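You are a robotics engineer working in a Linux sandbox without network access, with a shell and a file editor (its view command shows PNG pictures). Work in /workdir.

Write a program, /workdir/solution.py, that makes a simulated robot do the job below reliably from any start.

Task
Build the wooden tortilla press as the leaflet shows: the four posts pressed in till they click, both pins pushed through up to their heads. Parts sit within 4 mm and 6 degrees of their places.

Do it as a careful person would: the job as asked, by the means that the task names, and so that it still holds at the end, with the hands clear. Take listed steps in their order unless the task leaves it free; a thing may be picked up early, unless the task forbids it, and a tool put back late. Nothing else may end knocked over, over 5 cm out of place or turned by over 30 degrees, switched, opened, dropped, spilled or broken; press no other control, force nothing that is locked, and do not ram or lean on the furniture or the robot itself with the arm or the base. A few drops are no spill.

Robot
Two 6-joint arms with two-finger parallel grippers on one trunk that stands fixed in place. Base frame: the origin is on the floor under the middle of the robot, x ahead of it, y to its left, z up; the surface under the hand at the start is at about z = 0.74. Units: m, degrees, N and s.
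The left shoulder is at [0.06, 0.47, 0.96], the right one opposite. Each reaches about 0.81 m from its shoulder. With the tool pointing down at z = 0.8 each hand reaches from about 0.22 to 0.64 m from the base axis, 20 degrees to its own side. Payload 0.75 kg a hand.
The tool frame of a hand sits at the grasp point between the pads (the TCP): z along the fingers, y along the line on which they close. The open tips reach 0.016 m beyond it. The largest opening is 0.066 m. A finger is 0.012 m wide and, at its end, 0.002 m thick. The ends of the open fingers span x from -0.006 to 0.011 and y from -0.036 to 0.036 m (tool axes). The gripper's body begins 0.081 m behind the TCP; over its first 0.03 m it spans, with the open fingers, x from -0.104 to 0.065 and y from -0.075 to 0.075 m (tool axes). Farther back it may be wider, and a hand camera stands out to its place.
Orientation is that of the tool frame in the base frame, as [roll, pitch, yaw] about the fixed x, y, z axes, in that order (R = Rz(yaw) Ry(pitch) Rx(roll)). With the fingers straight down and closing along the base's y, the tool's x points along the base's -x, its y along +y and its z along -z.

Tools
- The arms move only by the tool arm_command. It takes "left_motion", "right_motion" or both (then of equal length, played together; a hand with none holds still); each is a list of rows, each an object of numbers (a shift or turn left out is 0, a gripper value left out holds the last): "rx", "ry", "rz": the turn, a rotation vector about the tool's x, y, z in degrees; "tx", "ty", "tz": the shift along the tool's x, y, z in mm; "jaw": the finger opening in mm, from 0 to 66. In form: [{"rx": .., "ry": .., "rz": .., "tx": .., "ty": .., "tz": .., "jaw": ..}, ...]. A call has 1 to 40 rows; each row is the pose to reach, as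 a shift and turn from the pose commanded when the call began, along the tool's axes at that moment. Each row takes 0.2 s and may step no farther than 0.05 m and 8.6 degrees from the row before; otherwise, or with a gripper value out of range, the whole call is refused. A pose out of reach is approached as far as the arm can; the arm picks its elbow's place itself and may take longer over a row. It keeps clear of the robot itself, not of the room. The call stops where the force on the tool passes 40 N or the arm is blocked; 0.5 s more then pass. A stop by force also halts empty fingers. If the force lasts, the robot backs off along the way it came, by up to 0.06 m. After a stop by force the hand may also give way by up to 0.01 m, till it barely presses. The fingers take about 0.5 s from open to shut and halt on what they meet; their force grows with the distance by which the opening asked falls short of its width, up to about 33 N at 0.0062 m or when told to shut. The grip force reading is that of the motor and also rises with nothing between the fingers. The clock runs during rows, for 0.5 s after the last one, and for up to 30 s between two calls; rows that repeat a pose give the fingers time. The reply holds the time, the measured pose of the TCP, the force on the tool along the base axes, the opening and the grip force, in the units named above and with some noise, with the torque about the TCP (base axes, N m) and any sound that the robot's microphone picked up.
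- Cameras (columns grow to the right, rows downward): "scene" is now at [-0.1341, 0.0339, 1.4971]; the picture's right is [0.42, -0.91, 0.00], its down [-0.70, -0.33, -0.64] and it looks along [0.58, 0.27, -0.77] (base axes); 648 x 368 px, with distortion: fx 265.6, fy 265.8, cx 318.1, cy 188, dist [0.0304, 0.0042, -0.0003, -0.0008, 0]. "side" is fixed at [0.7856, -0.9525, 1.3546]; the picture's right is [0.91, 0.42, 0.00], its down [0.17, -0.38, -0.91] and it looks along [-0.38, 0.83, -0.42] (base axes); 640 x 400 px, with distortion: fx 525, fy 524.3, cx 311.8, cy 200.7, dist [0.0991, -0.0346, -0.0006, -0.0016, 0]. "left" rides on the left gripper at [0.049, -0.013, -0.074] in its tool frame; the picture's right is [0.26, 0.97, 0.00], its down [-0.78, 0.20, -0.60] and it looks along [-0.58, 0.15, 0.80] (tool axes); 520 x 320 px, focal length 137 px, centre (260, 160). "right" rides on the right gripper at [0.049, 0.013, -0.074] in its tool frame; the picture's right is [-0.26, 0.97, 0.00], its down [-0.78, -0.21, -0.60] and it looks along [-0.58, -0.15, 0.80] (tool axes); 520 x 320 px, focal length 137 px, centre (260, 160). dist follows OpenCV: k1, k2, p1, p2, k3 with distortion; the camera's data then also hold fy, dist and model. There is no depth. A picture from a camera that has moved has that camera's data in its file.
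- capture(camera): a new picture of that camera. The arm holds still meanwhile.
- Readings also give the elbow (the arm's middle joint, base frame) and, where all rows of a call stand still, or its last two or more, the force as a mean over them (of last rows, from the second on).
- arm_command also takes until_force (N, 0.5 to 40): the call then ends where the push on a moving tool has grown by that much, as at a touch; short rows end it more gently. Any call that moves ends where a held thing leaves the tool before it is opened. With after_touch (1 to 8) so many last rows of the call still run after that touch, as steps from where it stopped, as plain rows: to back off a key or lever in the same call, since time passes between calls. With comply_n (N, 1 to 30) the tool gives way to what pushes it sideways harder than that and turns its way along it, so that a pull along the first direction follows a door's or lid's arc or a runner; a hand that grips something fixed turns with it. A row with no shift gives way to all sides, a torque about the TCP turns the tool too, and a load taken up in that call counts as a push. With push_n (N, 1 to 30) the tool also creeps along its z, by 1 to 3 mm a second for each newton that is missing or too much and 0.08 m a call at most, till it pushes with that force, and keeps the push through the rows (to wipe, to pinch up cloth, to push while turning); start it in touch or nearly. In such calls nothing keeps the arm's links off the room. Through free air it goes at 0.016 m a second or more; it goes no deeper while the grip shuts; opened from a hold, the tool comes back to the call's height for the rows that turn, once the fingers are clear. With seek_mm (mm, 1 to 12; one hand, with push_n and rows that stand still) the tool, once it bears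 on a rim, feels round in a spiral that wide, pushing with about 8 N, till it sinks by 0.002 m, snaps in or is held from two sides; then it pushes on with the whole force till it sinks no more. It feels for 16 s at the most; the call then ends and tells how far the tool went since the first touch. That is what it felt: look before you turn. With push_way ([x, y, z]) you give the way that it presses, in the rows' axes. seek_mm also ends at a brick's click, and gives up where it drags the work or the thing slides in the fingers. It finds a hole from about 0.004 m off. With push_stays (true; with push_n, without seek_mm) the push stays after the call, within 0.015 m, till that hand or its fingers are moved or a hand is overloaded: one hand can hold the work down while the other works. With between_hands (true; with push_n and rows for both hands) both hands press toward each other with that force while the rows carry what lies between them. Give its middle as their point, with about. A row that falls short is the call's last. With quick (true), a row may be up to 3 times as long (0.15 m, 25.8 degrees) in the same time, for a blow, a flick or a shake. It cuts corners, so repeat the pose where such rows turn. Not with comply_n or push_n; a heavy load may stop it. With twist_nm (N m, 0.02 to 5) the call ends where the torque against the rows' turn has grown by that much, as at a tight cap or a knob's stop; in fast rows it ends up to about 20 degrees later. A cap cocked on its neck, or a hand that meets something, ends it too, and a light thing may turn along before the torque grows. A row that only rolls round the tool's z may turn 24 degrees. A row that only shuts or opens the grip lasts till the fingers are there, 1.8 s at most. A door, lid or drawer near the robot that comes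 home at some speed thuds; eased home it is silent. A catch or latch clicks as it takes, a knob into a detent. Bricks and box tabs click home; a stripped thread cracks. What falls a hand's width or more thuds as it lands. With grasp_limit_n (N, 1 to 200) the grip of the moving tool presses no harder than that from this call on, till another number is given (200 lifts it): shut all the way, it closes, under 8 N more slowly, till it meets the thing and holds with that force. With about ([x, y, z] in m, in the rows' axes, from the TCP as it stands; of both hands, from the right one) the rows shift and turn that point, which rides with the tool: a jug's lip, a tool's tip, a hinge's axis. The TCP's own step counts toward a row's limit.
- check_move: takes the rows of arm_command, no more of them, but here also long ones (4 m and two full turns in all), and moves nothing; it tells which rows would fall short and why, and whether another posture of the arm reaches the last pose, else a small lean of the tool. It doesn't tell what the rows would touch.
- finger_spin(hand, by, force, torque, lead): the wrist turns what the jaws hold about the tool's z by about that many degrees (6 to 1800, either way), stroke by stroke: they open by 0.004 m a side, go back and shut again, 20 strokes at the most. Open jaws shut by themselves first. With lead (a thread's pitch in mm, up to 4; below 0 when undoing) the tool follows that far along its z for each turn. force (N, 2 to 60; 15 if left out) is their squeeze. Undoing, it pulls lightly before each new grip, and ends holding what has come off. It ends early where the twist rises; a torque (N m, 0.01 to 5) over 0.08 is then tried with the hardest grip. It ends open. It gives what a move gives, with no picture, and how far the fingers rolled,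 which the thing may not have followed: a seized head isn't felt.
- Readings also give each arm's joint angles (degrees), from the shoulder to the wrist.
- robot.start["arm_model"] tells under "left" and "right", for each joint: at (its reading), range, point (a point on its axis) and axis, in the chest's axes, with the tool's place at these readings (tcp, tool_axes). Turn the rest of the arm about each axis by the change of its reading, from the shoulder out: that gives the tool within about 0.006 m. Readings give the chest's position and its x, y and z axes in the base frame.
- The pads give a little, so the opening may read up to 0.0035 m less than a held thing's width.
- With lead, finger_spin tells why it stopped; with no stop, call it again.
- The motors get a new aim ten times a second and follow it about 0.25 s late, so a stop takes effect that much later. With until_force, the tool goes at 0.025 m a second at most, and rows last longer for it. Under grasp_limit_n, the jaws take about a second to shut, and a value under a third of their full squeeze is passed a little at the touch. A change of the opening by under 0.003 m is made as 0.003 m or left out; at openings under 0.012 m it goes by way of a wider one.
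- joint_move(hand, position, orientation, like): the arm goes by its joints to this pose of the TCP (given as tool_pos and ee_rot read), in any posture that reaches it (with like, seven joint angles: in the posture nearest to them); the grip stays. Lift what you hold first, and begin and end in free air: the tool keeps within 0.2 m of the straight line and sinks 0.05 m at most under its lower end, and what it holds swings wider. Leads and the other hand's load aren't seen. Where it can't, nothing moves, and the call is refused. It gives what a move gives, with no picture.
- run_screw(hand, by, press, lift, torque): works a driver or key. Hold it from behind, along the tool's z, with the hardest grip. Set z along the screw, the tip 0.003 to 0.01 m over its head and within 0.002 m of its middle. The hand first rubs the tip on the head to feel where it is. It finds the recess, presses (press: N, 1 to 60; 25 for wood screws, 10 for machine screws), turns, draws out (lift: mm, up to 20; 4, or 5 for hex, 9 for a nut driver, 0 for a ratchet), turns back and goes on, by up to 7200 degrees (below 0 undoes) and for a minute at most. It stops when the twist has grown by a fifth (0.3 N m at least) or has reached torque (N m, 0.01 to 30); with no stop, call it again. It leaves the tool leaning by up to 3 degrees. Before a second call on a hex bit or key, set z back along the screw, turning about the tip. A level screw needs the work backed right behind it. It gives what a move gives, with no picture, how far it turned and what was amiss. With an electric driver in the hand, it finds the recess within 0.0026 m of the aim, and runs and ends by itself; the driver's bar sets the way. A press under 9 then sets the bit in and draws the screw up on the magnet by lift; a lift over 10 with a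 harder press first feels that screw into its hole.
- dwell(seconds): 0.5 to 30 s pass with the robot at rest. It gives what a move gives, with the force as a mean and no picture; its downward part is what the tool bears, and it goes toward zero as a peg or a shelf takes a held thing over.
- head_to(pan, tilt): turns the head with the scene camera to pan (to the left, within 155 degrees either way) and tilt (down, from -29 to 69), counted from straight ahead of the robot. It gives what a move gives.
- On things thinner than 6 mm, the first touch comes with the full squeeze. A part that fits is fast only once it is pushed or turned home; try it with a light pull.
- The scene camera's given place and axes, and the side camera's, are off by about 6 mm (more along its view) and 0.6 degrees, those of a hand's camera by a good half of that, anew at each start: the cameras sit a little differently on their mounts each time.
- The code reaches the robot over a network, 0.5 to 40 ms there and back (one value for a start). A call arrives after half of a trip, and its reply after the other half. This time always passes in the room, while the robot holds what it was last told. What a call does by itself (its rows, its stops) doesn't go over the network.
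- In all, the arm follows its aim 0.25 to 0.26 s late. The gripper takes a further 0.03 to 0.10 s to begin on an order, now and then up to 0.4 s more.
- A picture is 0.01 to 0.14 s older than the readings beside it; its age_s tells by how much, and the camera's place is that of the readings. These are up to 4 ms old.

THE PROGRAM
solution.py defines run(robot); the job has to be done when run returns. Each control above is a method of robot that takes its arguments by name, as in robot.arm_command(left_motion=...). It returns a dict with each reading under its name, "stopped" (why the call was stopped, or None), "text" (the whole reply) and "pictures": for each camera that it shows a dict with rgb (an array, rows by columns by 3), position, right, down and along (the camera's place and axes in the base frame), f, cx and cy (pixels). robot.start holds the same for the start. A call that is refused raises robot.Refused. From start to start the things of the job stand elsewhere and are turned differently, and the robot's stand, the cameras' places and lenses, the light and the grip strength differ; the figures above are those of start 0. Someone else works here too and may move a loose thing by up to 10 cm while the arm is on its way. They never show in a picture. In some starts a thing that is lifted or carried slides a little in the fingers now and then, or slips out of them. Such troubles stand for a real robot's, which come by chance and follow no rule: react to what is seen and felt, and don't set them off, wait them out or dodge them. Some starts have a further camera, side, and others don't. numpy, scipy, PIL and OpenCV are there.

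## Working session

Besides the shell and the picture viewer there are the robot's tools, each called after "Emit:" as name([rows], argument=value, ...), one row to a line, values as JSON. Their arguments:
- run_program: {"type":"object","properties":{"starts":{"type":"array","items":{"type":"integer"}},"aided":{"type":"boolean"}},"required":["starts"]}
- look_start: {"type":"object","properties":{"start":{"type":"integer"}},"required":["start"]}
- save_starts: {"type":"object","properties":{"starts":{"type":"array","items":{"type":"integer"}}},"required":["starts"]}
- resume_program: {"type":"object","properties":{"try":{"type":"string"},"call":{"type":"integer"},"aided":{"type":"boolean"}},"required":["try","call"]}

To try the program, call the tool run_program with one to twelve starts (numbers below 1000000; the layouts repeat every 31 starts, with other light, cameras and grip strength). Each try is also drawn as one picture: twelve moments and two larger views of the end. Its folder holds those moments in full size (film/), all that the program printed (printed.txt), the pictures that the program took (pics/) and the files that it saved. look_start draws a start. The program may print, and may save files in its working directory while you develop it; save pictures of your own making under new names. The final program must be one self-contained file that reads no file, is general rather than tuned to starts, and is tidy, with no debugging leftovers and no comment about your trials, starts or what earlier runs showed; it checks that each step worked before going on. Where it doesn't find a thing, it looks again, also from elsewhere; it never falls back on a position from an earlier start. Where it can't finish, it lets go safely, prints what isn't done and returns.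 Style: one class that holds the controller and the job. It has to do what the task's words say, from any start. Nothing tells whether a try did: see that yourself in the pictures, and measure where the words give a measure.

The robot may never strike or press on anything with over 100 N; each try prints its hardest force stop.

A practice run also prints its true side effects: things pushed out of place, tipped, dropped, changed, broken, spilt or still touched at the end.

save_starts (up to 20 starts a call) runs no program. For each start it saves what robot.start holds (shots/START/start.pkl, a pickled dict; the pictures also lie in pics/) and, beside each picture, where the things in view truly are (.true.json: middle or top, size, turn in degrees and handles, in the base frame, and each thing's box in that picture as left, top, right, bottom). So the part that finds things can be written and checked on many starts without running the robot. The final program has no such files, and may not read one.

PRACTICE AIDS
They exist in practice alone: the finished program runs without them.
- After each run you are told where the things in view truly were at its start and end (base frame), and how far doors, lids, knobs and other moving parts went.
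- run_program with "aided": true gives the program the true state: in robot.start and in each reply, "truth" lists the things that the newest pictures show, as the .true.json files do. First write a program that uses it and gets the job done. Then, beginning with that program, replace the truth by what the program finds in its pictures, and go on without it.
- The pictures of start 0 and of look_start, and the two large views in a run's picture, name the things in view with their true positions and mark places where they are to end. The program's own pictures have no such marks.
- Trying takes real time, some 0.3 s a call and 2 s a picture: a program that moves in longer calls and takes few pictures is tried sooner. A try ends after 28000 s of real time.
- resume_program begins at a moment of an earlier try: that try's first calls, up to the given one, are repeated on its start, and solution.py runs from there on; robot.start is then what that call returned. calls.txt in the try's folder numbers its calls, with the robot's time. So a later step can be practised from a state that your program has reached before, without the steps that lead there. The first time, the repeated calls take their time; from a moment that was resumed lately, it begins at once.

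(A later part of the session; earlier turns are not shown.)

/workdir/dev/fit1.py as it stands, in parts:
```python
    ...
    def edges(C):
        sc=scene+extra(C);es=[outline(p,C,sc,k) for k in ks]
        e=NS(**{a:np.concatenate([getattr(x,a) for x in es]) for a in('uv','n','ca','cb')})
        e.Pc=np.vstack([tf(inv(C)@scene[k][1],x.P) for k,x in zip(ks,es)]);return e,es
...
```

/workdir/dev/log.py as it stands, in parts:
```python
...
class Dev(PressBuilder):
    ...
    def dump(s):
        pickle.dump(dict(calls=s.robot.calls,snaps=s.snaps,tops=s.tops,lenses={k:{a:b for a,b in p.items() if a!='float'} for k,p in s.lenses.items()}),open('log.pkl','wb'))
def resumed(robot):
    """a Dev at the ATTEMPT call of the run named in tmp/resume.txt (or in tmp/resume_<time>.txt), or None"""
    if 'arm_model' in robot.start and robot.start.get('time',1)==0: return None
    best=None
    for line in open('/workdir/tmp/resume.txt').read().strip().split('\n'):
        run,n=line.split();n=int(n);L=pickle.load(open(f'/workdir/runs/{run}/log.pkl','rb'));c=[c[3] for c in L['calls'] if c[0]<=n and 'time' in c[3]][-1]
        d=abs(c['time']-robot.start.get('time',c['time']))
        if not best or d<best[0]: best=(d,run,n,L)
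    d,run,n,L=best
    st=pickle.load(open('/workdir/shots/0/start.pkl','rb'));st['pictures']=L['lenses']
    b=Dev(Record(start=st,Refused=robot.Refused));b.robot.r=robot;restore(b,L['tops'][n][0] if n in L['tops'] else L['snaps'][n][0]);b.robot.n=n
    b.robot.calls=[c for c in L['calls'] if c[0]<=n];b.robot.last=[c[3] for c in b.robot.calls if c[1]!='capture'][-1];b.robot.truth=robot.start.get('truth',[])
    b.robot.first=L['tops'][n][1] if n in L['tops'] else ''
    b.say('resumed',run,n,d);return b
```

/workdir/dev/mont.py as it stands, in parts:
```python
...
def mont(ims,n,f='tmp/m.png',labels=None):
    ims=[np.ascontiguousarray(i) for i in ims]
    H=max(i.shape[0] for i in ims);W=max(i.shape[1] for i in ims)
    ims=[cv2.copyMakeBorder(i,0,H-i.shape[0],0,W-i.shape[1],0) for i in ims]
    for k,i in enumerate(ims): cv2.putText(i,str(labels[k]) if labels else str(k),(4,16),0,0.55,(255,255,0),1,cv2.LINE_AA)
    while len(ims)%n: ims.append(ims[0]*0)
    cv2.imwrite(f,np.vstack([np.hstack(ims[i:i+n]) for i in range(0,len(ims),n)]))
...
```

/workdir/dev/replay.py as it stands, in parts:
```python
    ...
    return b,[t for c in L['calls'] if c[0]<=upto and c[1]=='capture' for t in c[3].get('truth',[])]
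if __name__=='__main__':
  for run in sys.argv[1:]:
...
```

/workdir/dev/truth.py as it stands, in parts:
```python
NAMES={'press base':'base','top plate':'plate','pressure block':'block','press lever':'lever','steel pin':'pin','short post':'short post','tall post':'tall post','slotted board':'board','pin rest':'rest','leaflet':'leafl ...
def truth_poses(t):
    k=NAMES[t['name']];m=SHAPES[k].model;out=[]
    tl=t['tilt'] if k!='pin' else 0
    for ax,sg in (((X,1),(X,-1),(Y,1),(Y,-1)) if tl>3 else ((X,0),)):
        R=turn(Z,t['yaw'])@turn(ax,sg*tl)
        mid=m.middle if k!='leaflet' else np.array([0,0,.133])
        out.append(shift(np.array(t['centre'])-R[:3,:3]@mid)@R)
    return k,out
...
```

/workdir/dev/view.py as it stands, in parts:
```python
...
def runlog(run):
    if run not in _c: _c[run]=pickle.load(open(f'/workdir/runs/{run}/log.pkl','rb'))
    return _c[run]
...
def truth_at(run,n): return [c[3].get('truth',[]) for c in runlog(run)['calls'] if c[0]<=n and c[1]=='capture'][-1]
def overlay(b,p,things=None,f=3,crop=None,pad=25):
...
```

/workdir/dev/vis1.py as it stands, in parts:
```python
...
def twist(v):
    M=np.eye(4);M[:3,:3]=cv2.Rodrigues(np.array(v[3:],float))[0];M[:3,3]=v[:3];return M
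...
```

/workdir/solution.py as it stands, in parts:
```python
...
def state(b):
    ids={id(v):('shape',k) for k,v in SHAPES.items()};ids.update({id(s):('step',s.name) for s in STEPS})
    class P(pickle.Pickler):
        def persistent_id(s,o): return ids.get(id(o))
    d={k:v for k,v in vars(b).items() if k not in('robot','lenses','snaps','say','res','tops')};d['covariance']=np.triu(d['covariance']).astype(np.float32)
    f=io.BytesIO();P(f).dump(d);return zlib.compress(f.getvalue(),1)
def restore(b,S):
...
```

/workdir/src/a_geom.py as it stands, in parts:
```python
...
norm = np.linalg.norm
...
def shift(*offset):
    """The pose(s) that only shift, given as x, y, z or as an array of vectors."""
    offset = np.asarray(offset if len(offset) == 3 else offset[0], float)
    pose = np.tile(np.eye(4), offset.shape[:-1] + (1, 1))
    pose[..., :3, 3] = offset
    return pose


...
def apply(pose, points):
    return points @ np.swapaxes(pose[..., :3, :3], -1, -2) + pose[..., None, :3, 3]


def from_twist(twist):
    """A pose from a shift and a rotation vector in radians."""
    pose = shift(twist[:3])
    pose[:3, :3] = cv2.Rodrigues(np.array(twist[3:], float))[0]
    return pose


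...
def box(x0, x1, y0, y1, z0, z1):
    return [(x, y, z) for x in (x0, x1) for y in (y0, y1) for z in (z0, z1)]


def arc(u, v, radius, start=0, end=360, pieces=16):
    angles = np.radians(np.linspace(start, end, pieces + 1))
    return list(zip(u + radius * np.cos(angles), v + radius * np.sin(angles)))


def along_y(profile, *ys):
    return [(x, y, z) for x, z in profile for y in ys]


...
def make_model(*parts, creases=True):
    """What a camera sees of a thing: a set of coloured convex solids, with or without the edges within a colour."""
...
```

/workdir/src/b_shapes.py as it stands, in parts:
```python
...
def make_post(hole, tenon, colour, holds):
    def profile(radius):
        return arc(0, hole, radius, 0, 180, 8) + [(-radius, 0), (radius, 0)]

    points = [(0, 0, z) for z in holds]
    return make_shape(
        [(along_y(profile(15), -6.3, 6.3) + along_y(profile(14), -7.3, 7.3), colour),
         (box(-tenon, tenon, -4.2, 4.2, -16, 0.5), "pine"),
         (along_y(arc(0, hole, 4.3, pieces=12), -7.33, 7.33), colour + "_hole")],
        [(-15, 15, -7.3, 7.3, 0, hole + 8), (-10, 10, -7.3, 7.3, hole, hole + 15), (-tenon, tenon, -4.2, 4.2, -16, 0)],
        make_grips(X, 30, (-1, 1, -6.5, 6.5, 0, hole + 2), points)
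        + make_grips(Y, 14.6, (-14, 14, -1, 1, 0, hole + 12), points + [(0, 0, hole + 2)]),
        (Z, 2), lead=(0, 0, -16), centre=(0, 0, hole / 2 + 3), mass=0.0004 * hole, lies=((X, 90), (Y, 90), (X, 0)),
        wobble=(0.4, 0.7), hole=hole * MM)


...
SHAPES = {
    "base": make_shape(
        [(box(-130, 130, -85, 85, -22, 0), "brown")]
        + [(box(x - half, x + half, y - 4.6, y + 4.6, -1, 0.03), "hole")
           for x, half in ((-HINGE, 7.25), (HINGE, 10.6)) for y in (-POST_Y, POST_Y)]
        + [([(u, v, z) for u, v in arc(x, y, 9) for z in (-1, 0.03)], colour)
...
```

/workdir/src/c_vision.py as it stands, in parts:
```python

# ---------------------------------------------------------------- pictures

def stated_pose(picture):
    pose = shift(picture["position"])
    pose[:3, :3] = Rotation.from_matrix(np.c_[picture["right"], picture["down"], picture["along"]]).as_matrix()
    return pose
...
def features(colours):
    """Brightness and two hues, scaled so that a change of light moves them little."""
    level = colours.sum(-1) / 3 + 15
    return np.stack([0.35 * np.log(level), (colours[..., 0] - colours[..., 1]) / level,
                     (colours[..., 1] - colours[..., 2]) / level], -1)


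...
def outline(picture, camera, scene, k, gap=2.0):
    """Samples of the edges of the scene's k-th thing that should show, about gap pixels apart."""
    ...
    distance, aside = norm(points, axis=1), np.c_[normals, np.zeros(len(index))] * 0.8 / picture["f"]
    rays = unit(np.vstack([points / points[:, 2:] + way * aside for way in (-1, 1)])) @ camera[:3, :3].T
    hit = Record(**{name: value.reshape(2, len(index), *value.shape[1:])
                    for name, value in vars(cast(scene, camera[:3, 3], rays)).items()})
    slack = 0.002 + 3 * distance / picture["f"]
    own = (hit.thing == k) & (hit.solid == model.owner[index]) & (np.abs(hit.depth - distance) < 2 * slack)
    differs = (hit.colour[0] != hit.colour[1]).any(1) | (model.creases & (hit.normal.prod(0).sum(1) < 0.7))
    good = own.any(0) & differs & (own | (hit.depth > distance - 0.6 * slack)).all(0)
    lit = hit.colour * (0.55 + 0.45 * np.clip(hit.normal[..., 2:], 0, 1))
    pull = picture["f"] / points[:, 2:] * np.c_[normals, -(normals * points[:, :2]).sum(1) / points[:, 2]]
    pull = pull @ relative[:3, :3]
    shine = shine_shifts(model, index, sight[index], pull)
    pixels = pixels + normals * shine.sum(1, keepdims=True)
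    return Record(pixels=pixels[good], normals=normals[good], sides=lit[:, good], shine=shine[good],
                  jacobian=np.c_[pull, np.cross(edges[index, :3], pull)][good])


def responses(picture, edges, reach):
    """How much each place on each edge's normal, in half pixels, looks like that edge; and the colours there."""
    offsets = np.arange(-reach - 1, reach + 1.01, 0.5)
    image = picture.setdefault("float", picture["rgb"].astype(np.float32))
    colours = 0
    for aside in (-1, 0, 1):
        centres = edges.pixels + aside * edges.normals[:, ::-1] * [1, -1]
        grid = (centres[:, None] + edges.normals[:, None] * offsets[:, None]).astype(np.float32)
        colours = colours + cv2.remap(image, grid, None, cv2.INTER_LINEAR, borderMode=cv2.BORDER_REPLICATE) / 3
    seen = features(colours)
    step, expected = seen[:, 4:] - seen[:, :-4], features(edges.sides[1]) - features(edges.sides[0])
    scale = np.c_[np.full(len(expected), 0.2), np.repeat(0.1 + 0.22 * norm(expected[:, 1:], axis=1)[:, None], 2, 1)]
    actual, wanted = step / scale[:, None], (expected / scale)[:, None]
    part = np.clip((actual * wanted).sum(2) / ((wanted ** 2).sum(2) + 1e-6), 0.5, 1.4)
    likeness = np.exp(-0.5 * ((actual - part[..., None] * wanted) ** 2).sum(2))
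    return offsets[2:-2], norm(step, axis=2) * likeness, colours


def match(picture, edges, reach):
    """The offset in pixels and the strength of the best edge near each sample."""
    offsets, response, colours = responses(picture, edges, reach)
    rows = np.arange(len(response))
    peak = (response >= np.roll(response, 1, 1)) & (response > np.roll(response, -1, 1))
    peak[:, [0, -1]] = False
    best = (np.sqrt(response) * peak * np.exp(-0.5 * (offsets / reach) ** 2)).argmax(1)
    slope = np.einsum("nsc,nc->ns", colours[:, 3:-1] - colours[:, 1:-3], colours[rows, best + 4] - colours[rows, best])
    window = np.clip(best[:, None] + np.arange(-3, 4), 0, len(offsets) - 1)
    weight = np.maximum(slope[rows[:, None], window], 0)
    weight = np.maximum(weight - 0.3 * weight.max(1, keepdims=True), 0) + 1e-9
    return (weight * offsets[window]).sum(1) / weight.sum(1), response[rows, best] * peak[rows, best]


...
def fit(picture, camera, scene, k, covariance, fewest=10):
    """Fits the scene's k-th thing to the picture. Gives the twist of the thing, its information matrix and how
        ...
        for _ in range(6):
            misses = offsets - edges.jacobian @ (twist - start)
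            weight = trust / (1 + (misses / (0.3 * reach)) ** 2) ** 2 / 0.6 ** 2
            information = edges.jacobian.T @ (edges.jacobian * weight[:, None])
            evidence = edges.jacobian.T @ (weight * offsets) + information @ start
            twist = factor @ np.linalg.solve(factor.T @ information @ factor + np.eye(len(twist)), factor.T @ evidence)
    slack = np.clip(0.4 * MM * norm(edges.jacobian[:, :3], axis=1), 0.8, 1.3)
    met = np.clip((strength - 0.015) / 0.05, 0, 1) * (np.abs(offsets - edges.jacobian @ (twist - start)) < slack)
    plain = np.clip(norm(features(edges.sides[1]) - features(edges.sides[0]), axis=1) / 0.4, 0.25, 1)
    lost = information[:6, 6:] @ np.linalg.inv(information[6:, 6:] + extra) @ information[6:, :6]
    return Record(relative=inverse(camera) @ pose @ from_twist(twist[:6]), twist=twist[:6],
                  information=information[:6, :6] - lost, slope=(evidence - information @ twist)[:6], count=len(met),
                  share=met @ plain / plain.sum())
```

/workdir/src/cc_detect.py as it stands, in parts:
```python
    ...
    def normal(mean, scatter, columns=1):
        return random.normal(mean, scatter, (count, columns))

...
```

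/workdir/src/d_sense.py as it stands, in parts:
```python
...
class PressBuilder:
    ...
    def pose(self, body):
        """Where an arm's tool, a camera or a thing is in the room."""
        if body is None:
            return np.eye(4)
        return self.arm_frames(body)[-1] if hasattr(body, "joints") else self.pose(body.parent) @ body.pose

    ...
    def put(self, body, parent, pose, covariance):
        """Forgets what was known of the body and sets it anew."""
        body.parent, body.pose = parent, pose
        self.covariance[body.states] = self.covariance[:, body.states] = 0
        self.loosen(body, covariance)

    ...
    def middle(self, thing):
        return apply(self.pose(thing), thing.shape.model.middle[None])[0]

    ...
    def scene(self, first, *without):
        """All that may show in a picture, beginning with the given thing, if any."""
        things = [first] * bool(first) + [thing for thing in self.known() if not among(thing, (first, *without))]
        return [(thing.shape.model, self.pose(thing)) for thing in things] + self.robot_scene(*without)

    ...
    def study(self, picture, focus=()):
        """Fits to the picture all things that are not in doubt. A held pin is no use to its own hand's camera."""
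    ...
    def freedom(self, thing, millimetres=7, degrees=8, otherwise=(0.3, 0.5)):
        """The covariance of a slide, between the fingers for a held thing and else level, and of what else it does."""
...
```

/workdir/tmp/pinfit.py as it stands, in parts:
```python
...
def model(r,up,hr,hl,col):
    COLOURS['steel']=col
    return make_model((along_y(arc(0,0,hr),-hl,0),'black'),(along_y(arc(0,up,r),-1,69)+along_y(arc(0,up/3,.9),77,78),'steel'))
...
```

View /workdir/tmp/m.png

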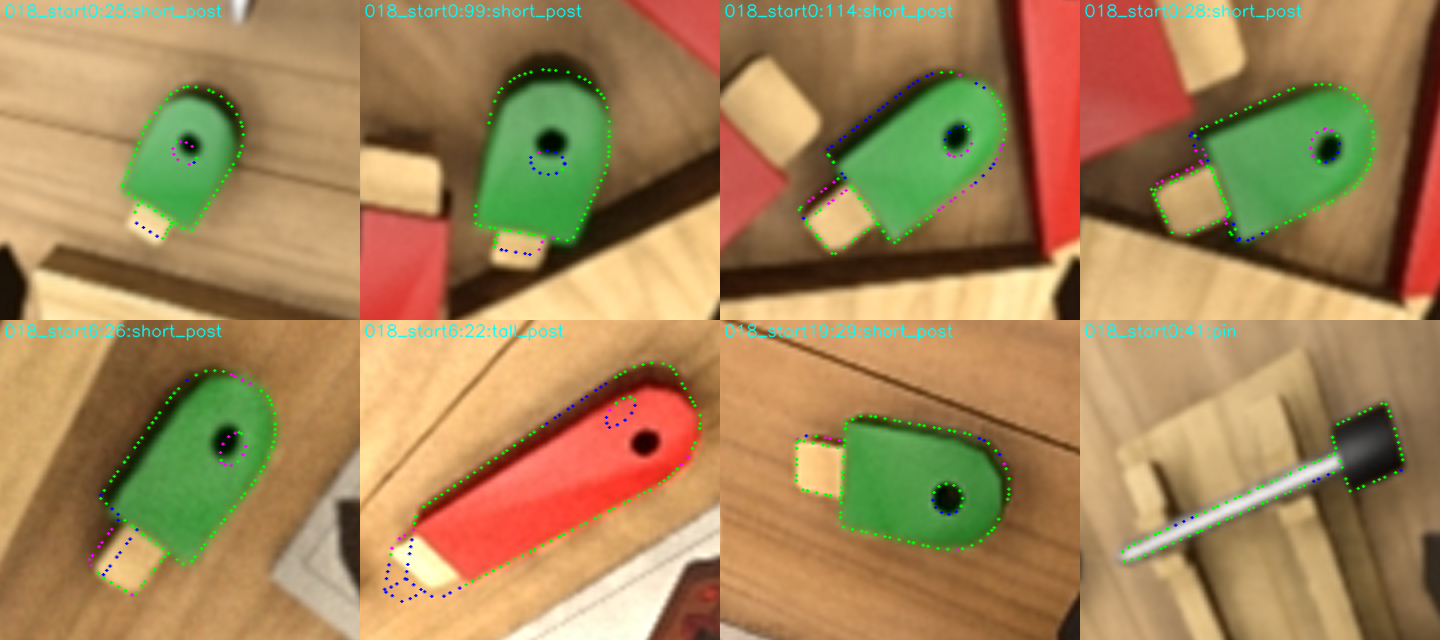

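```bash
cd /workdir && cat > dev/mkset.py <<'E'
from dev.view import *
import re
# collects (run, n, thing index) of close-up detections of loose parts, with the state before
out=[]
for d in sorted(glob.glob('/workdir/runs/018_start*')):
    run=os.path.basename(d)
    if not os.path.exists(d+'/log.pkl'): continue
    L=runlog(run);seen={}
    for l in open(d+'/log.txt'):
        m=re.match(r' *(\d+) +\d+ +detect (.*?) (\d\.\d\d) *(\[.*?\])',l)
        if not m or int(m[1]) not in L['snaps'] or L['snaps'][int(m[1])][2]=='scene': continue
        near=np.array(m[4][1:-1].split(),float)/1e3;key=(m[2],*np.round(near[:2]/.03));seen[key]=seen.get(key,0)+1
        if seen[key]>2: continue
        n=int(m[1]);b,p,foc=at(run,n);b.study(p);C=[t for t in b.things if t.kind==m[2] and t.parent is None]
        t=min(C,key=lambda t:norm(b.middle(t)-near) if t.found else .05)
        p.pop('float',0);cam=[k for k,c in b.cameras.items() if c is p['camera']][0];p.pop('camera')
        out.append(dict(run=run,n=n,kind=m[2],i=[k for k,x in enumerate(b.things) if x is t][0],near=near,cam=cam,pic=p,state=state(b),truth=truth_at(run,n)))
    _=L.clear()
pickle.dump(out,open('/workdir/tmp/set.pkl','wb'));print(len(out),{k:sum(o['kind']==k for o in out) for k in SHAPES})
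E
time ./py dev/mkset.py
```

```text
122 {'base': 0, 'plate': 0, 'short post': 34, 'tall post': 22, 'block': 13, 'lever': 17, 'pin': 36, 'board': 0, 'rest': 0, 'leaflet': 0}
real	0m18.703s
user	0m18.198s
sys	0m0.415s
```

```bash
cd /workdir && cat > dev/evset.py <<'E'
import sys
from dev.view import *
SET=pickle.load(open('/workdir/tmp/set.pkl','rb'))
ST=pickle.load(open('/workdir/shots/0/start.pkl','rb'))
def case(o):
    b=PressBuilder(Record(start=ST));restore(b,o['state']);p=dict(o['pic'],camera=b.cameras[o['cam']]);t=b.things[o['i']]
    tt=min([x for x in o['truth'] if NAMES.get(x['name'])==o['kind']],key=lambda x:norm(x['centre']-o['near']))
    return b,p,t,tt
def free_fit(o):
    """fit from the true orientation: share with the tilt held, share and tilt error with it free"""
    b,p,t,tt=case(o);best=None;cam=b.pose(p['camera']);t.found=True
    for P in truth_poses(tt)[1]:
        P=shift((o['near']-tt['centre'])*[1,1,0]-[0,0,.002])@P;b.put(t,None,P,np.zeros((6,6)))
        r=fit(p,cam,b.scene(t),0,b.freedom(t,3,2,(2,.5)))
        if r and (not best or r.share>best[0].share): best=(r,P)
    if not best: return None
    r,P=best;P=P@from_twist(r.twist);b.put(t,None,P,np.zeros((6,6)));q=fit(p,cam,b.scene(t),0,b.freedom(t,3,5,(3,9))) or r
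    return r.share,q.share,np.degrees(norm(q.twist[3:]*([1,0,1] if o['kind']=='pin' else 1))),norm(apply(from_twist(q.twist),t.shape.model.middle[None])-t.shape.model.middle)*1e3,r.count,b,p,t
def table(kinds=('short post','tall post','block','lever','pin'),tag=''):
    for k in kinds:
        R=np.array([r[:5] for r in map(free_fit,[o for o in SET if o['kind']==k]) if r])
        print(tag,'%-10s n %d share mean %.2f p10 %.2f min %.2f | gain mean %.3f max %.2f | tilt rms %.1f max %.0f | move rms %.1f | count %.0f'%(k,len(R),R[:,0].mean(),np.percentile(R[:,0],10),R[:,0].min(),(R[:,1]-R[:,0]).mean(),(R[:,1]-R[:,0]).max(),np.sqrt((R[:,2]**2).mean()),R[:,2].max(),np.sqrt((R[:,3]**2).mean()),R[:,4].mean()),flush=True)
if __name__=='__main__':
    table()
    if len(sys.argv)>1:
        R=[(r[0],o,r) for o in SET if o['kind'].replace(' ','_') in sys.argv[1:] for r in [free_fit(o)] if r];R.sort(key=lambda x:x[0])
        mont([overlay(r[5],r[6],[r[7]],4,(90,80)) for s,o,r in R[:12]],4,labels=['%s:%d %.2f'%(o['run'][9:],o['n'],s) for s,o,r in R[:12]])
E
time ./py dev/evset.py short_post tall_post
```

```text
 short post n 34 share mean 0.72 p10 0.55 min 0.44 | gain mean 0.034 max 0.19 | tilt rms 5.6 max 14 | move rms 1.4 | count 114
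 tall post  n 22 share mean 0.78 p10 0.54 min 0.29 | gain mean 0.013 max 0.19 | tilt rms 4.5 max 9 | move rms 1.1 | count 146
 block      n 13 share mean 0.72 p10 0.56 min 0.51 | gain mean 0.046 max 0.34 | tilt rms 3.6 max 7 | move rms 1.0 | count 123
 lever      n 16 share mean 0.59 p10 0.15 min 0.09 | gain mean 0.051 max 0.37 | tilt rms 7.3 max 20 | move rms 2.7 | count 207
 pin        n 36 share mean 0.83 p10 0.73 min 0.64 | gain mean 0.002 max 0.06 | tilt rms 2.8 max 6 | move rms 0.9 | count 94
real	0m13.575s
user	0m13.314s
sys	0m0.325s
```

View /workdir/tmp/m.png

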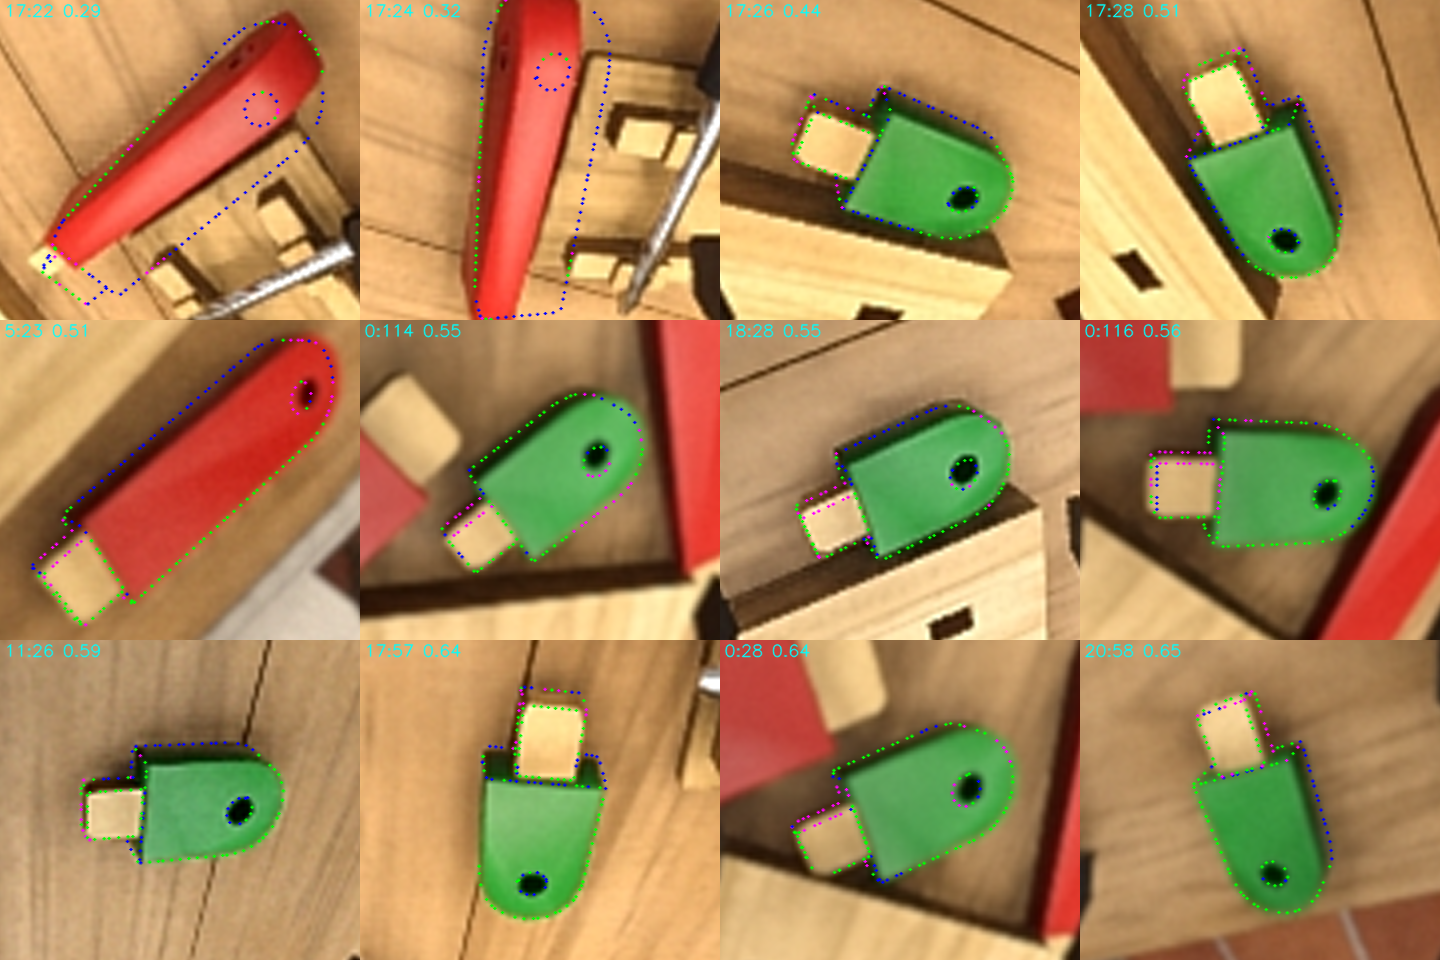

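```bash
cd /workdir && cp -r src tmp/src_before_dark && cat > tmp/ed2.py <<'E'
from dev.sub import *
sub("    lit = hit.colour * (0.55 + 0.45 * np.clip(hit.normal[..., 2:], 0, 1))\n","    lit = hit.colour[:, :, None] * (SHADES + (1 - SHADES) * np.clip(hit.normal[..., 2:, None], 0, 1))\n")
sub('''    step, expected = seen[:, 4:] - seen[:, :-4], features(edges.sides[1]) - features(edges.sides[0])
    scale = np.c_[np.full(len(expected), 0.2), np.repeat(0.1 + 0.22 * norm(expected[:, 1:], axis=1)[:, None], 2, 1)]
    actual, wanted = step / scale[:, None], (expected / scale)[:, None]
    part = np.clip((actual * wanted).sum(2) / ((wanted ** 2).sum(2) + 1e-6), 0.5, 1.4)
    likeness = np.exp(-0.5 * ((actual - part[..., None] * wanted) ** 2).sum(2))
''','''    step, likeness = seen[:, 4:] - seen[:, :-4], 0
    for expected in np.swapaxes(features(edges.sides[1]) - features(edges.sides[0]), 0, 1):
        scale = np.c_[np.full(len(expected), 0.2), np.repeat(0.1 + 0.22 * norm(expected[:, 1:], axis=1)[:, None], 2, 1)]
        actual, wanted = step / scale[:, None], (expected / scale)[:, None]
        part = np.clip((actual * wanted).sum(2) / ((wanted ** 2).sum(2) + 1e-6), 0.5, 1.4)
        likeness = np.maximum(likeness, np.exp(-0.5 * ((actual - part[..., None] * wanted) ** 2).sum(2)))
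''')
sub("plain = np.clip(norm(features(edges.sides[1]) - features(edges.sides[0]), axis=1) / 0.4, 0.25, 1)","plain = np.clip(norm(features(edges.sides[1, :, 0]) - features(edges.sides[0, :, 0]), axis=1) / 0.4, 0.25, 1)")
sub('''# ---------------------------------------------------------------- pictures
''','''# ---------------------------------------------------------------- pictures

SHADES = np.array([[0.6], [0.15]])  # how bright an upright face is beside a level one: in the light, and away from it

''')
E
./py tmp/ed2.py; cat > tmp/t1.py <<'E'
import dev.load as Ld, dev.view as V, dev.evset as E
from dev.evset import *
table(tag='dark .15')
def post(hole,tenon,colour,r,h,rh,cham=0,tw=4.2,tl=16):
    def profile(radius): return arc(0, hole, radius, 0, 180, 8) + [(-radius, 0), (radius, 0)]
    return make_model((along_y(profile(r), -h+cham, h-cham) + along_y(profile(r-cham), -h, h), colour),(box(-tenon, tenon, -tw, tw, -tl, 0.5), "pine"),(along_y(arc(0, hole, rh, pieces=12), -h-.03, h+.03), colour + "_hole"))
SET[:]=[o for o in SET if not(o['run'].endswith('t17') and o['kind']=='tall post')]
for r,h,rh in ((14.8,7.2,4.3),(14.8,7.2,3.8),(14.5,7.2,3.8),(14.5,7.0,3.5),(15,7.5,3.8)):
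    SHAPES['short post'].model=post(31,7.1,'green',r,h,rh);SHAPES['tall post'].model=post(80,10.6,'red',r,h,rh)
    table(('short post','tall post'),str((r,h,rh)))
E
./py tmp/t1.py
```

```text
dark .15 short post n 34 share mean 0.74 p10 0.57 min 0.53 | gain mean 0.023 max 0.14 | tilt rms 5.5 max 14 | move rms 1.5 | count 115
dark .15 tall post  n 22 share mean 0.78 p10 0.52 min 0.30 | gain mean 0.023 max 0.24 | tilt rms 4.3 max 9 | move rms 1.2 | count 146
dark .15 block      n 13 share mean 0.73 p10 0.59 min 0.53 | gain mean -0.066 max 0.10 | tilt rms 6.3 max 14 | move rms 1.9 | count 123
dark .15 lever      n 16 share mean 0.60 p10 0.14 min 0.12 | gain mean 0.076 max 0.39 | tilt rms 9.4 max 22 | move rms 4.1 | count 207
dark .15 pin        n 36 share mean 0.83 p10 0.73 min 0.63 | gain mean 0.010 max 0.12 | tilt rms 3.1 max 7 | move rms 0.9 | count 94
(14.8, 7.2, 4.3) short post n 34 share mean 0.73 p10 0.56 min 0.45 | gain mean 0.024 max 0.24 | tilt rms 4.1 max 11 | move rms 1.2 | count 133
(14.8, 7.2, 4.3) tall post  n 19 share mean 0.78 p10 0.62 min 0.57 | gain mean 0.043 max 0.21 | tilt rms 2.7 max 6 | move rms 1.6 | count 182
(14.8, 7.2, 3.8) short post n 34 share mean 0.74 p10 0.60 min 0.49 | gain mean 0.033 max 0.24 | tilt rms 4.1 max 10 | move rms 1.3 | count 132
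(14.8, 7.2, 3.8) tall post  n 19 share mean 0.79 p10 0.63 min 0.57 | gain mean 0.026 max 0.19 | tilt rms 3.4 max 10 | move rms 1.8 | count 181
(14.5, 7.2, 3.8) short post n 34 share mean 0.74 p10 0.56 min 0.48 | gain mean 0.038 max 0.26 | tilt rms 4.4 max 11 | move rms 1.4 | count 132
(14.5, 7.2, 3.8) tall post  n 19 share mean 0.79 p10 0.68 min 0.54 | gain mean 0.043 max 0.32 | tilt rms 2.9 max 7 | move rms 1.4 | count 181
(14.5, 7.0, 3.5) short post n 34 share mean 0.75 p10 0.57 min 0.55 | gain mean 0.026 max 0.20 | tilt rms 4.0 max 10 | move rms 1.5 | count 133
(14.5, 7.0, 3.5) tall post  n 19 share mean 0.80 p10 0.70 min 0.65 | gain mean 0.030 max 0.18 | tilt rms 2.9 max 8 | move rms 1.4 | count 180
(15, 7.5, 3.8) short post n 34 share mean 0.73 p10 0.57 min 0.49 | gain mean 0.027 max 0.14 | tilt rms 4.2 max 11 | move rms 1.5 | count 131
(15, 7.5, 3.8) tall post  n 19 share mean 0.77 p10 0.61 min 0.58 | gain mean 0.042 max 0.27 | tilt rms 2.7 max 7 | move rms 1.5 | count 178
```

```bash
cd /workdir && cat > tmp/t2.py <<'E'
from dev.evset import *
def post(hole,tenon,colour,r,h,rh,cham=0,tw=4.2,tl=16):
    def profile(radius): return arc(0, hole, radius, 0, 180, 8) + [(-radius, 0), (radius, 0)]
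    return make_model((along_y(profile(r), -h+cham, h-cham) + along_y(profile(r-cham), -h, h), colour),(box(-tenon, tenon, -tw, tw, -tl, 0.5), "pine"),(along_y(arc(0, hole, rh, pieces=12), -h-.03, h+.03), colour + "_hole"))
SET[:]=[o for o in SET if not(o['run'].endswith('t17') and o['kind']=='tall post')]
r,h,rh=14.8,7.2,3.8
SHAPES['short post'].model=post(31,7.1,'green',r,h,rh);SHAPES['tall post'].model=post(80,10.6,'red',r,h,rh)
R=[(r[0],o,r) for o in SET if o['kind'] in('short post','tall post') for r in [free_fit(o)] if r];R.sort(key=lambda x:x[0])
mont([overlay(r[5],r[6],[r[7]],6,(80,70)) for s,o,r in R[:6]],3,labels=['%s:%d %.2f'%(o['run'][9:],o['n'],s) for s,o,r in R[:6]])
for s,o,r in R[:3]:
    b,p,t=r[5:];e=outline(p,b.pose(p['camera']),b.scene(t),0);off,resp,col=responses(p,e,2);d,st=match(p,e,1.5)
    print(o['run'],o['n'])
    for i in np.flatnonzero(st<.035)[::7]: print('  ',e.pixels[i].round(),e.sides[0,i].round().tolist(),e.sides[1,i].round().tolist(),col[i,::2].round().astype(int).tolist(),resp[i].max().round(3))
E
./py tmp/t2.py
```

```text
018_start17 26
   [252.  96.] [[42.0, 102.0, 42.0], [11.0, 26.0, 11.0]] [[205.0, 165.0, 115.0], [205.0, 165.0, 115.0]] [[45, 49, 17], [34, 32, 3], [52, 40, 9], [114, 88, 50], [153, 116, 72], [154, 112, 66], [158, 115, 68]] 0.334
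   [257. 129.] [[147.0, 129.0, 93.0], [37.0, 32.0, 23.0]] [[70.0, 170.0, 70.0], [70.0, 170.0, 70.0]] [[59, 41, 11], [53, 43, 15], [41, 50, 10], [53, 96, 32], [73, 148, 61], [66, 157, 58], [63, 160, 56]] 0.783
   [276. 104.] [[42.0, 102.0, 42.0], [10.0, 26.0, 10.0]] [[205.0, 165.0, 115.0], [205.0, 165.0, 115.0]] [[66, 70, 28], [93, 84, 44], [110, 90, 49], [130, 98, 55], [156, 115, 68], [164, 118, 69], [172, 124, 73]] 0.281
   [263.  99.] [[42.0, 102.0, 42.0], [10.0, 26.0, 10.0]] [[205.0, 165.0, 115.0], [205.0, 165.0, 115.0]] [[45, 56, 19], [65, 64, 28], [90, 75, 37], [126, 96, 54], [155, 113, 67], [163, 117, 68], [168, 122, 71]] 0.453
   [264. 105.] [[70.0, 170.0, 70.0], [70.0, 170.0, 70.0]] [[42.0, 102.0, 42.0], [10.0, 26.0, 10.0]] [[94, 172, 80], [96, 171, 82], [107, 176, 93], [75, 131, 61], [33, 71, 17], [38, 56, 14], [57, 59, 23]] 0.152
   [278. 105.] [[205.0, 165.0, 115.0], [205.0, 165.0, 115.0]] [[42.0, 102.0, 42.0], [10.0, 26.0, 10.0]] [[178, 129, 77], [172, 126, 75], [164, 123, 74], [140, 108, 62], [114, 93, 51], [95, 85, 45], [67, 71, 29]] 0.279
   [237. 101.] [[147.0, 129.0, 93.0], [37.0, 32.0, 23.0]] [[245.0, 215.0, 155.0], [245.0, 215.0, 155.0]] [[120, 76, 37], [118, 74, 32], [119, 77, 29], [172, 130, 74], [246, 211, 145], [252, 217, 144], [254, 220, 144]] 0.068
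018_start0 116
   [244. 120.] [[42.0, 102.0, 42.0], [11.0, 26.0, 11.0]] [[205.0, 165.0, 115.0], [205.0, 165.0, 115.0]] [[69, 99, 45], [75, 80, 34], [93, 79, 39], [104, 81, 44], [108, 82, 47], [110, 83, 48], [112, 84, 50]] 0.391
   [262.  95.] [[42.0, 102.0, 42.0], [10.0, 26.0, 10.0]] [[205.0, 165.0, 115.0], [205.0, 165.0, 115.0]] [[42, 77, 26], [49, 60, 21], [72, 65, 32], [93, 75, 42], [110, 85, 52], [120, 91, 56], [122, 92, 57]] 0.63
   [248.  94.] [[42.0, 102.0, 42.0], [10.0, 26.0, 10.0]] [[205.0, 165.0, 115.0], [205.0, 165.0, 115.0]] [[28, 35, 10], [37, 33, 11], [55, 43, 21], [74, 55, 33], [86, 63, 41], [90, 65, 42], [91, 66, 41]] 0.451
   [287. 112.] [[143.0, 39.0, 39.0], [39.0, 11.0, 11.0]] [[70.0, 170.0, 70.0], [70.0, 170.0, 70.0]] [[39, 15, 4], [34, 24, 3], [42, 57, 17], [59, 106, 44], [69, 144, 64], [69, 159, 69], [69, 164, 72]] 0.996
   [232. 105.] [[245.0, 215.0, 155.0], [245.0, 215.0, 155.0]] [[147.0, 129.0, 93.0], [37.0, 32.0, 23.0]] [[183, 151, 104], [178, 147, 101], [168, 137, 94], [152, 123, 82], [131, 103, 65], [108, 82, 49], [96, 71, 42]] 0.103
   [274. 117.] [[18.0, 45.0, 16.0], [18.0, 45.0, 16.0]] [[70.0, 170.0, 70.0], [70.0, 170.0, 70.0]] [[1, 22, 1], [1, 29, 1], [10, 55, 11], [43, 106, 44], [75, 153, 77], [86, 172, 88], [83, 174, 86]] 0.258
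018_start17 28
   [266.  92.] [[42.0, 102.0, 42.0], [11.0, 26.0, 11.0]] [[205.0, 165.0, 115.0], [205.0, 165.0, 115.0]] [[35, 36, 8], [42, 35, 6], [78, 56, 23], [136, 102, 63], [147, 107, 64], [146, 104, 59], [149, 106, 61]] 0.414
   [263.  99.] [[70.0, 170.0, 70.0], [70.0, 170.0, 70.0]] [[42.0, 102.0, 42.0], [11.0, 26.0, 11.0]] [[106, 176, 91], [108, 177, 93], [81, 150, 68], [42, 105, 33], [29, 81, 20], [28, 65, 17], [32, 56, 16]] 0.223
   [245. 116.] [[147.0, 129.0, 93.0], [37.0, 32.0, 23.0]] [[70.0, 170.0, 70.0], [70.0, 170.0, 70.0]] [[49, 33, 8], [44, 36, 11], [35, 44, 8], [48, 85, 27], [78, 144, 62], [79, 163, 68], [74, 163, 65]] 0.771
   [276. 110.] [[42.0, 102.0, 42.0], [10.0, 26.0, 10.0]] [[205.0, 165.0, 115.0], [205.0, 165.0, 115.0]] [[43, 59, 14], [67, 65, 25], [94, 78, 38], [119, 92, 49], [143, 107, 63], [146, 107, 61], [149, 107, 61]] 0.577
   [271.  98.] [[42.0, 102.0, 42.0], [10.0, 26.0, 10.0]] [[205.0, 165.0, 115.0], [205.0, 165.0, 115.0]] [[37, 52, 15], [58, 59, 26], [86, 74, 39], [123, 97, 56], [154, 116, 70], [162, 118, 69], [168, 121, 71]] 0.569
   [278. 118.] [[205.0, 165.0, 115.0], [205.0, 165.0, 115.0]] [[42.0, 102.0, 42.0], [10.0, 26.0, 10.0]] [[176, 129, 77], [170, 125, 75], [167, 125, 78], [131, 99, 54], [99, 79, 39], [72, 68, 27], [44, 66, 14]] 0.713
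   [257.  86.] [[147.0, 129.0, 93.0], [37.0, 32.0, 23.0]] [[205.0, 165.0, 115.0], [205.0, 165.0, 115.0]] [[198, 164, 103], [133, 91, 38], [132, 89, 40], [133, 90, 45], [128, 87, 45], [134, 93, 52], [146, 105, 60]] 0.088
   [262. 129.] [[70.0, 170.0, 70.0], [70.0, 170.0, 70.0]] [[18.0, 45.0, 16.0], [18.0, 45.0, 16.0]] [[60, 159, 53], [76, 171, 69], [84, 166, 77], [34, 94, 29], [1, 30, 0], [0, 22, 0], [2, 23, 1]] 0.219
```

```bash
cd /workdir && cat > tmp/t3.py <<'E'
from dev.evset import *
import dev.load as Ld
def post(hole,tenon,colour,r,h,rh,cham=0,tw=4.2,tl=16):
    def profile(radius): return arc(0, hole, radius, 0, 180, 8) + [(-radius, 0), (radius, 0)]
    return make_model((along_y(profile(r), -h+cham, h-cham) + along_y(profile(r-cham), -h, h), colour),(box(-tenon, tenon, -tw, tw, -tl, 0.5), "pine"),(along_y(arc(0, hole, rh, pieces=12), -h-.03, h+.03), colour + "_hole"))
SET[:]=[o for o in SET if not(o['run'].endswith('t17') and o['kind']=='tall post')]
MODE=0
def match(picture, edges, reach):
    offsets, response, colours = responses(picture, edges, reach)
    rows = np.arange(len(response))
    steep = norm(colours[:, 4:] - colours[:, :-4], axis=2)
    if MODE==1: steep=norm(colours[:, 3:-1] - colours[:, 1:-3], axis=2)
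    if MODE==2: steep=steep*np.sqrt(response)
    if MODE==3: steep=steep*response/(norm(features(colours[:,4:])-features(colours[:,:-4]),axis=2)+1e-6)
    peak = (steep >= np.roll(steep, 1, 1)) & (steep > np.roll(steep, -1, 1))
    peak[:, [0, -1]] = False
    best = (np.sqrt(response) * peak * np.exp(-0.5 * (offsets / reach) ** 2)).argmax(1)
    slope = np.einsum("nsc,nc->ns", colours[:, 3:-1] - colours[:, 1:-3], colours[rows, best + 4] - colours[rows, best])
    window = np.clip(best[:, None] + np.arange(-3, 4), 0, len(offsets) - 1)
    weight = np.maximum(slope[rows[:, None], window], 0)
    weight = np.maximum(weight - 0.3 * weight.max(1, keepdims=True), 0) + 1e-9
    return (weight * offsets[window]).sum(1) / weight.sum(1), response[rows, best] * peak[rows, best]
Ld.match=match
r,h,rh=14.8,7.2,4
SHAPES['short post'].model=post(31,7.1,'green',r,h,rh);SHAPES['tall post'].model=post(80,10.6,'red',r,h,rh)
for MODE in range(4): table(tag=str(MODE))
E
./py tmp/t3.py
```

```text
0 short post n 34 share mean 0.72 p10 0.61 min 0.54 | gain mean 0.020 max 0.11 | tilt rms 3.6 max 7 | move rms 1.2 | count 132
0 tall post  n 19 share mean 0.71 p10 0.65 min 0.45 | gain mean 0.025 max 0.21 | tilt rms 3.1 max 8 | move rms 1.1 | count 181
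0 block      n 13 share mean 0.75 p10 0.59 min 0.55 | gain mean -0.066 max 0.10 | tilt rms 5.6 max 11 | move rms 1.8 | count 122
0 lever      n 16 share mean 0.44 p10 0.10 min 0.09 | gain mean 0.031 max 0.25 | tilt rms 7.8 max 22 | move rms 3.0 | count 207
0 pin        n 36 share mean 0.93 p10 0.90 min 0.69 | gain mean 0.005 max 0.23 | tilt rms 2.5 max 5 | move rms 0.7 | count 94
1 short post n 34 share mean 0.73 p10 0.62 min 0.53 | gain mean 0.013 max 0.12 | tilt rms 4.0 max 8 | move rms 1.1 | count 133
1 tall post  n 19 share mean 0.72 p10 0.64 min 0.48 | gain mean 0.021 max 0.16 | tilt rms 2.7 max 7 | move rms 1.1 | count 181
1 block      n 13 share mean 0.76 p10 0.62 min 0.42 | gain mean -0.057 max 0.06 | tilt rms 6.0 max 12 | move rms 2.4 | count 123
1 lever      n 16 share mean 0.46 p10 0.11 min 0.08 | gain mean 0.041 max 0.23 | tilt rms 9.1 max 21 | move rms 3.4 | count 207
1 pin        n 36 share mean 0.92 p10 0.82 min 0.72 | gain mean 0.011 max 0.22 | tilt rms 2.8 max 6 | move rms 0.8 | count 94
2 short post n 34 share mean 0.83 p10 0.67 min 0.63 | gain mean 0.006 max 0.16 | tilt rms 3.4 max 9 | move rms 1.4 | count 133
2 tall post  n 19 share mean 0.84 p10 0.72 min 0.67 | gain mean 0.029 max 0.20 | tilt rms 2.3 max 4 | move rms 1.4 | count 181
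2 block      n 13 share mean 0.86 p10 0.74 min 0.67 | gain mean -0.132 max 0.14 | tilt rms 6.0 max 15 | move rms 1.7 | count 122
2 lever      n 16 share mean 0.55 p10 0.12 min 0.08 | gain mean 0.046 max 0.34 | tilt rms 9.2 max 20 | move rms 3.7 | count 207
2 pin        n 36 share mean 0.95 p10 0.90 min 0.83 | gain mean 0.009 max 0.11 | tilt rms 3.2 max 7 | move rms 0.9 | count 94
3 short post n 34 share mean 0.83 p10 0.68 min 0.62 | gain mean 0.019 max 0.14 | tilt rms 3.7 max 10 | move rms 1.4 | count 133
3 tall post  n 19 share mean 0.84 p10 0.77 min 0.71 | gain mean 0.027 max 0.16 | tilt rms 2.2 max 4 | move rms 1.2 | count 181
3 block      n 13 share mean 0.88 p10 0.79 min 0.71 | gain mean -0.092 max 0.06 | tilt rms 5.5 max 16 | move rms 1.4 | count 122
3 lever      n 16 share mean 0.57 p10 0.14 min 0.09 | gain mean 0.050 max 0.38 | tilt rms 7.3 max 20 | move rms 2.8 | count 207
3 pin        n 36 share mean 0.94 p10 0.87 min 0.70 | gain mean 0.014 max 0.22 | tilt rms 3.1 max 7 | move rms 0.9 | count 94
```

```bash
cd /workdir && cat > tmp/ed3.py <<'E'
from dev.sub import *
sub("    return offsets[2:-2], norm(step, axis=2) * likeness, colours","    return offsets[2:-2], norm(step, axis=2) * likeness, norm(colours[:, 4:] - colours[:, :-4], axis=2) * likeness, colours")
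sub('''"""How much each place on each edge's normal, in half pixels, looks like that edge; and the colours there."""''','''"""For places on each edge's normal, half a pixel apart: how much they look like that edge, the same by the plain
    step in colour, which peaks right on the edge, and the colours there."""''')
sub('''    offsets, response, colours = responses(picture, edges, reach)
''','''    offsets, response, steep, colours = responses(picture, edges, reach)
''')
sub("    peak = (response >= np.roll(response, 1, 1)) & (response > np.roll(response, -1, 1))","    peak = (steep >= np.roll(steep, 1, 1)) & (steep > np.roll(steep, -1, 1))")
sub('''    def profile(radius):
        return arc(0, hole, radius, 0, 180, 8) + [(-radius, 0), (radius, 0)]

''','')
sub('''[(along_y(profile(15), -6.3, 6.3) + along_y(profile(14), -7.3, 7.3), colour),''','''[(along_y(arc(0, hole, 14.8, 0, 180, 8) + [(-14.8, 0), (14.8, 0)], -7.2, 7.2), colour),''')
sub('''(along_y(arc(0, hole, 4.3, pieces=12), -7.33, 7.33), colour + "_hole")],''','''(along_y(arc(0, hole, 4, pieces=12), -7.23, 7.23), colour + "_hole")],''')
E
./py tmp/ed3.py; cat > tmp/t4.py <<'E'
from dev.evset import *
ims=[];lab=[]
R=[(r[1]-r[0],o,r) for o in SET if o['kind'] in('block',) for r in [free_fit(o)] if r];R.sort(key=lambda x:x[0])
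for s,o,r in R[:3]:
    b,p,t=r[5:];ims.append(overlay(b,p,[t],4,(90,80)));q=fit(p,b.pose(p['camera']),b.scene(t),0,b.freedom(t,3,5,(3,9)));t.pose=t.pose@from_twist(q.twist);ims.append(overlay(b,p,[t],4,(90,80)));lab+=['%s:%d %.2f'%(o['run'][9:],o['n'],r[0]),'%.2f'%r[1]]
R=[(r[0],o,r) for o in SET if o['kind'] in('lever',) for r in [free_fit(o)] if r];R.sort(key=lambda x:x[0])
for s,o,r in R[:10:2]+R[7:8]:
    b,p,t=r[5:];ims.append(overlay(b,p,[t],2,(180,160)));lab+=['%s:%d %.2f'%(o['run'][9:],o['n'],r[0])]
mont(ims,4,labels=lab)
E
./py tmp/t4.py
```

```text
(no output)
```

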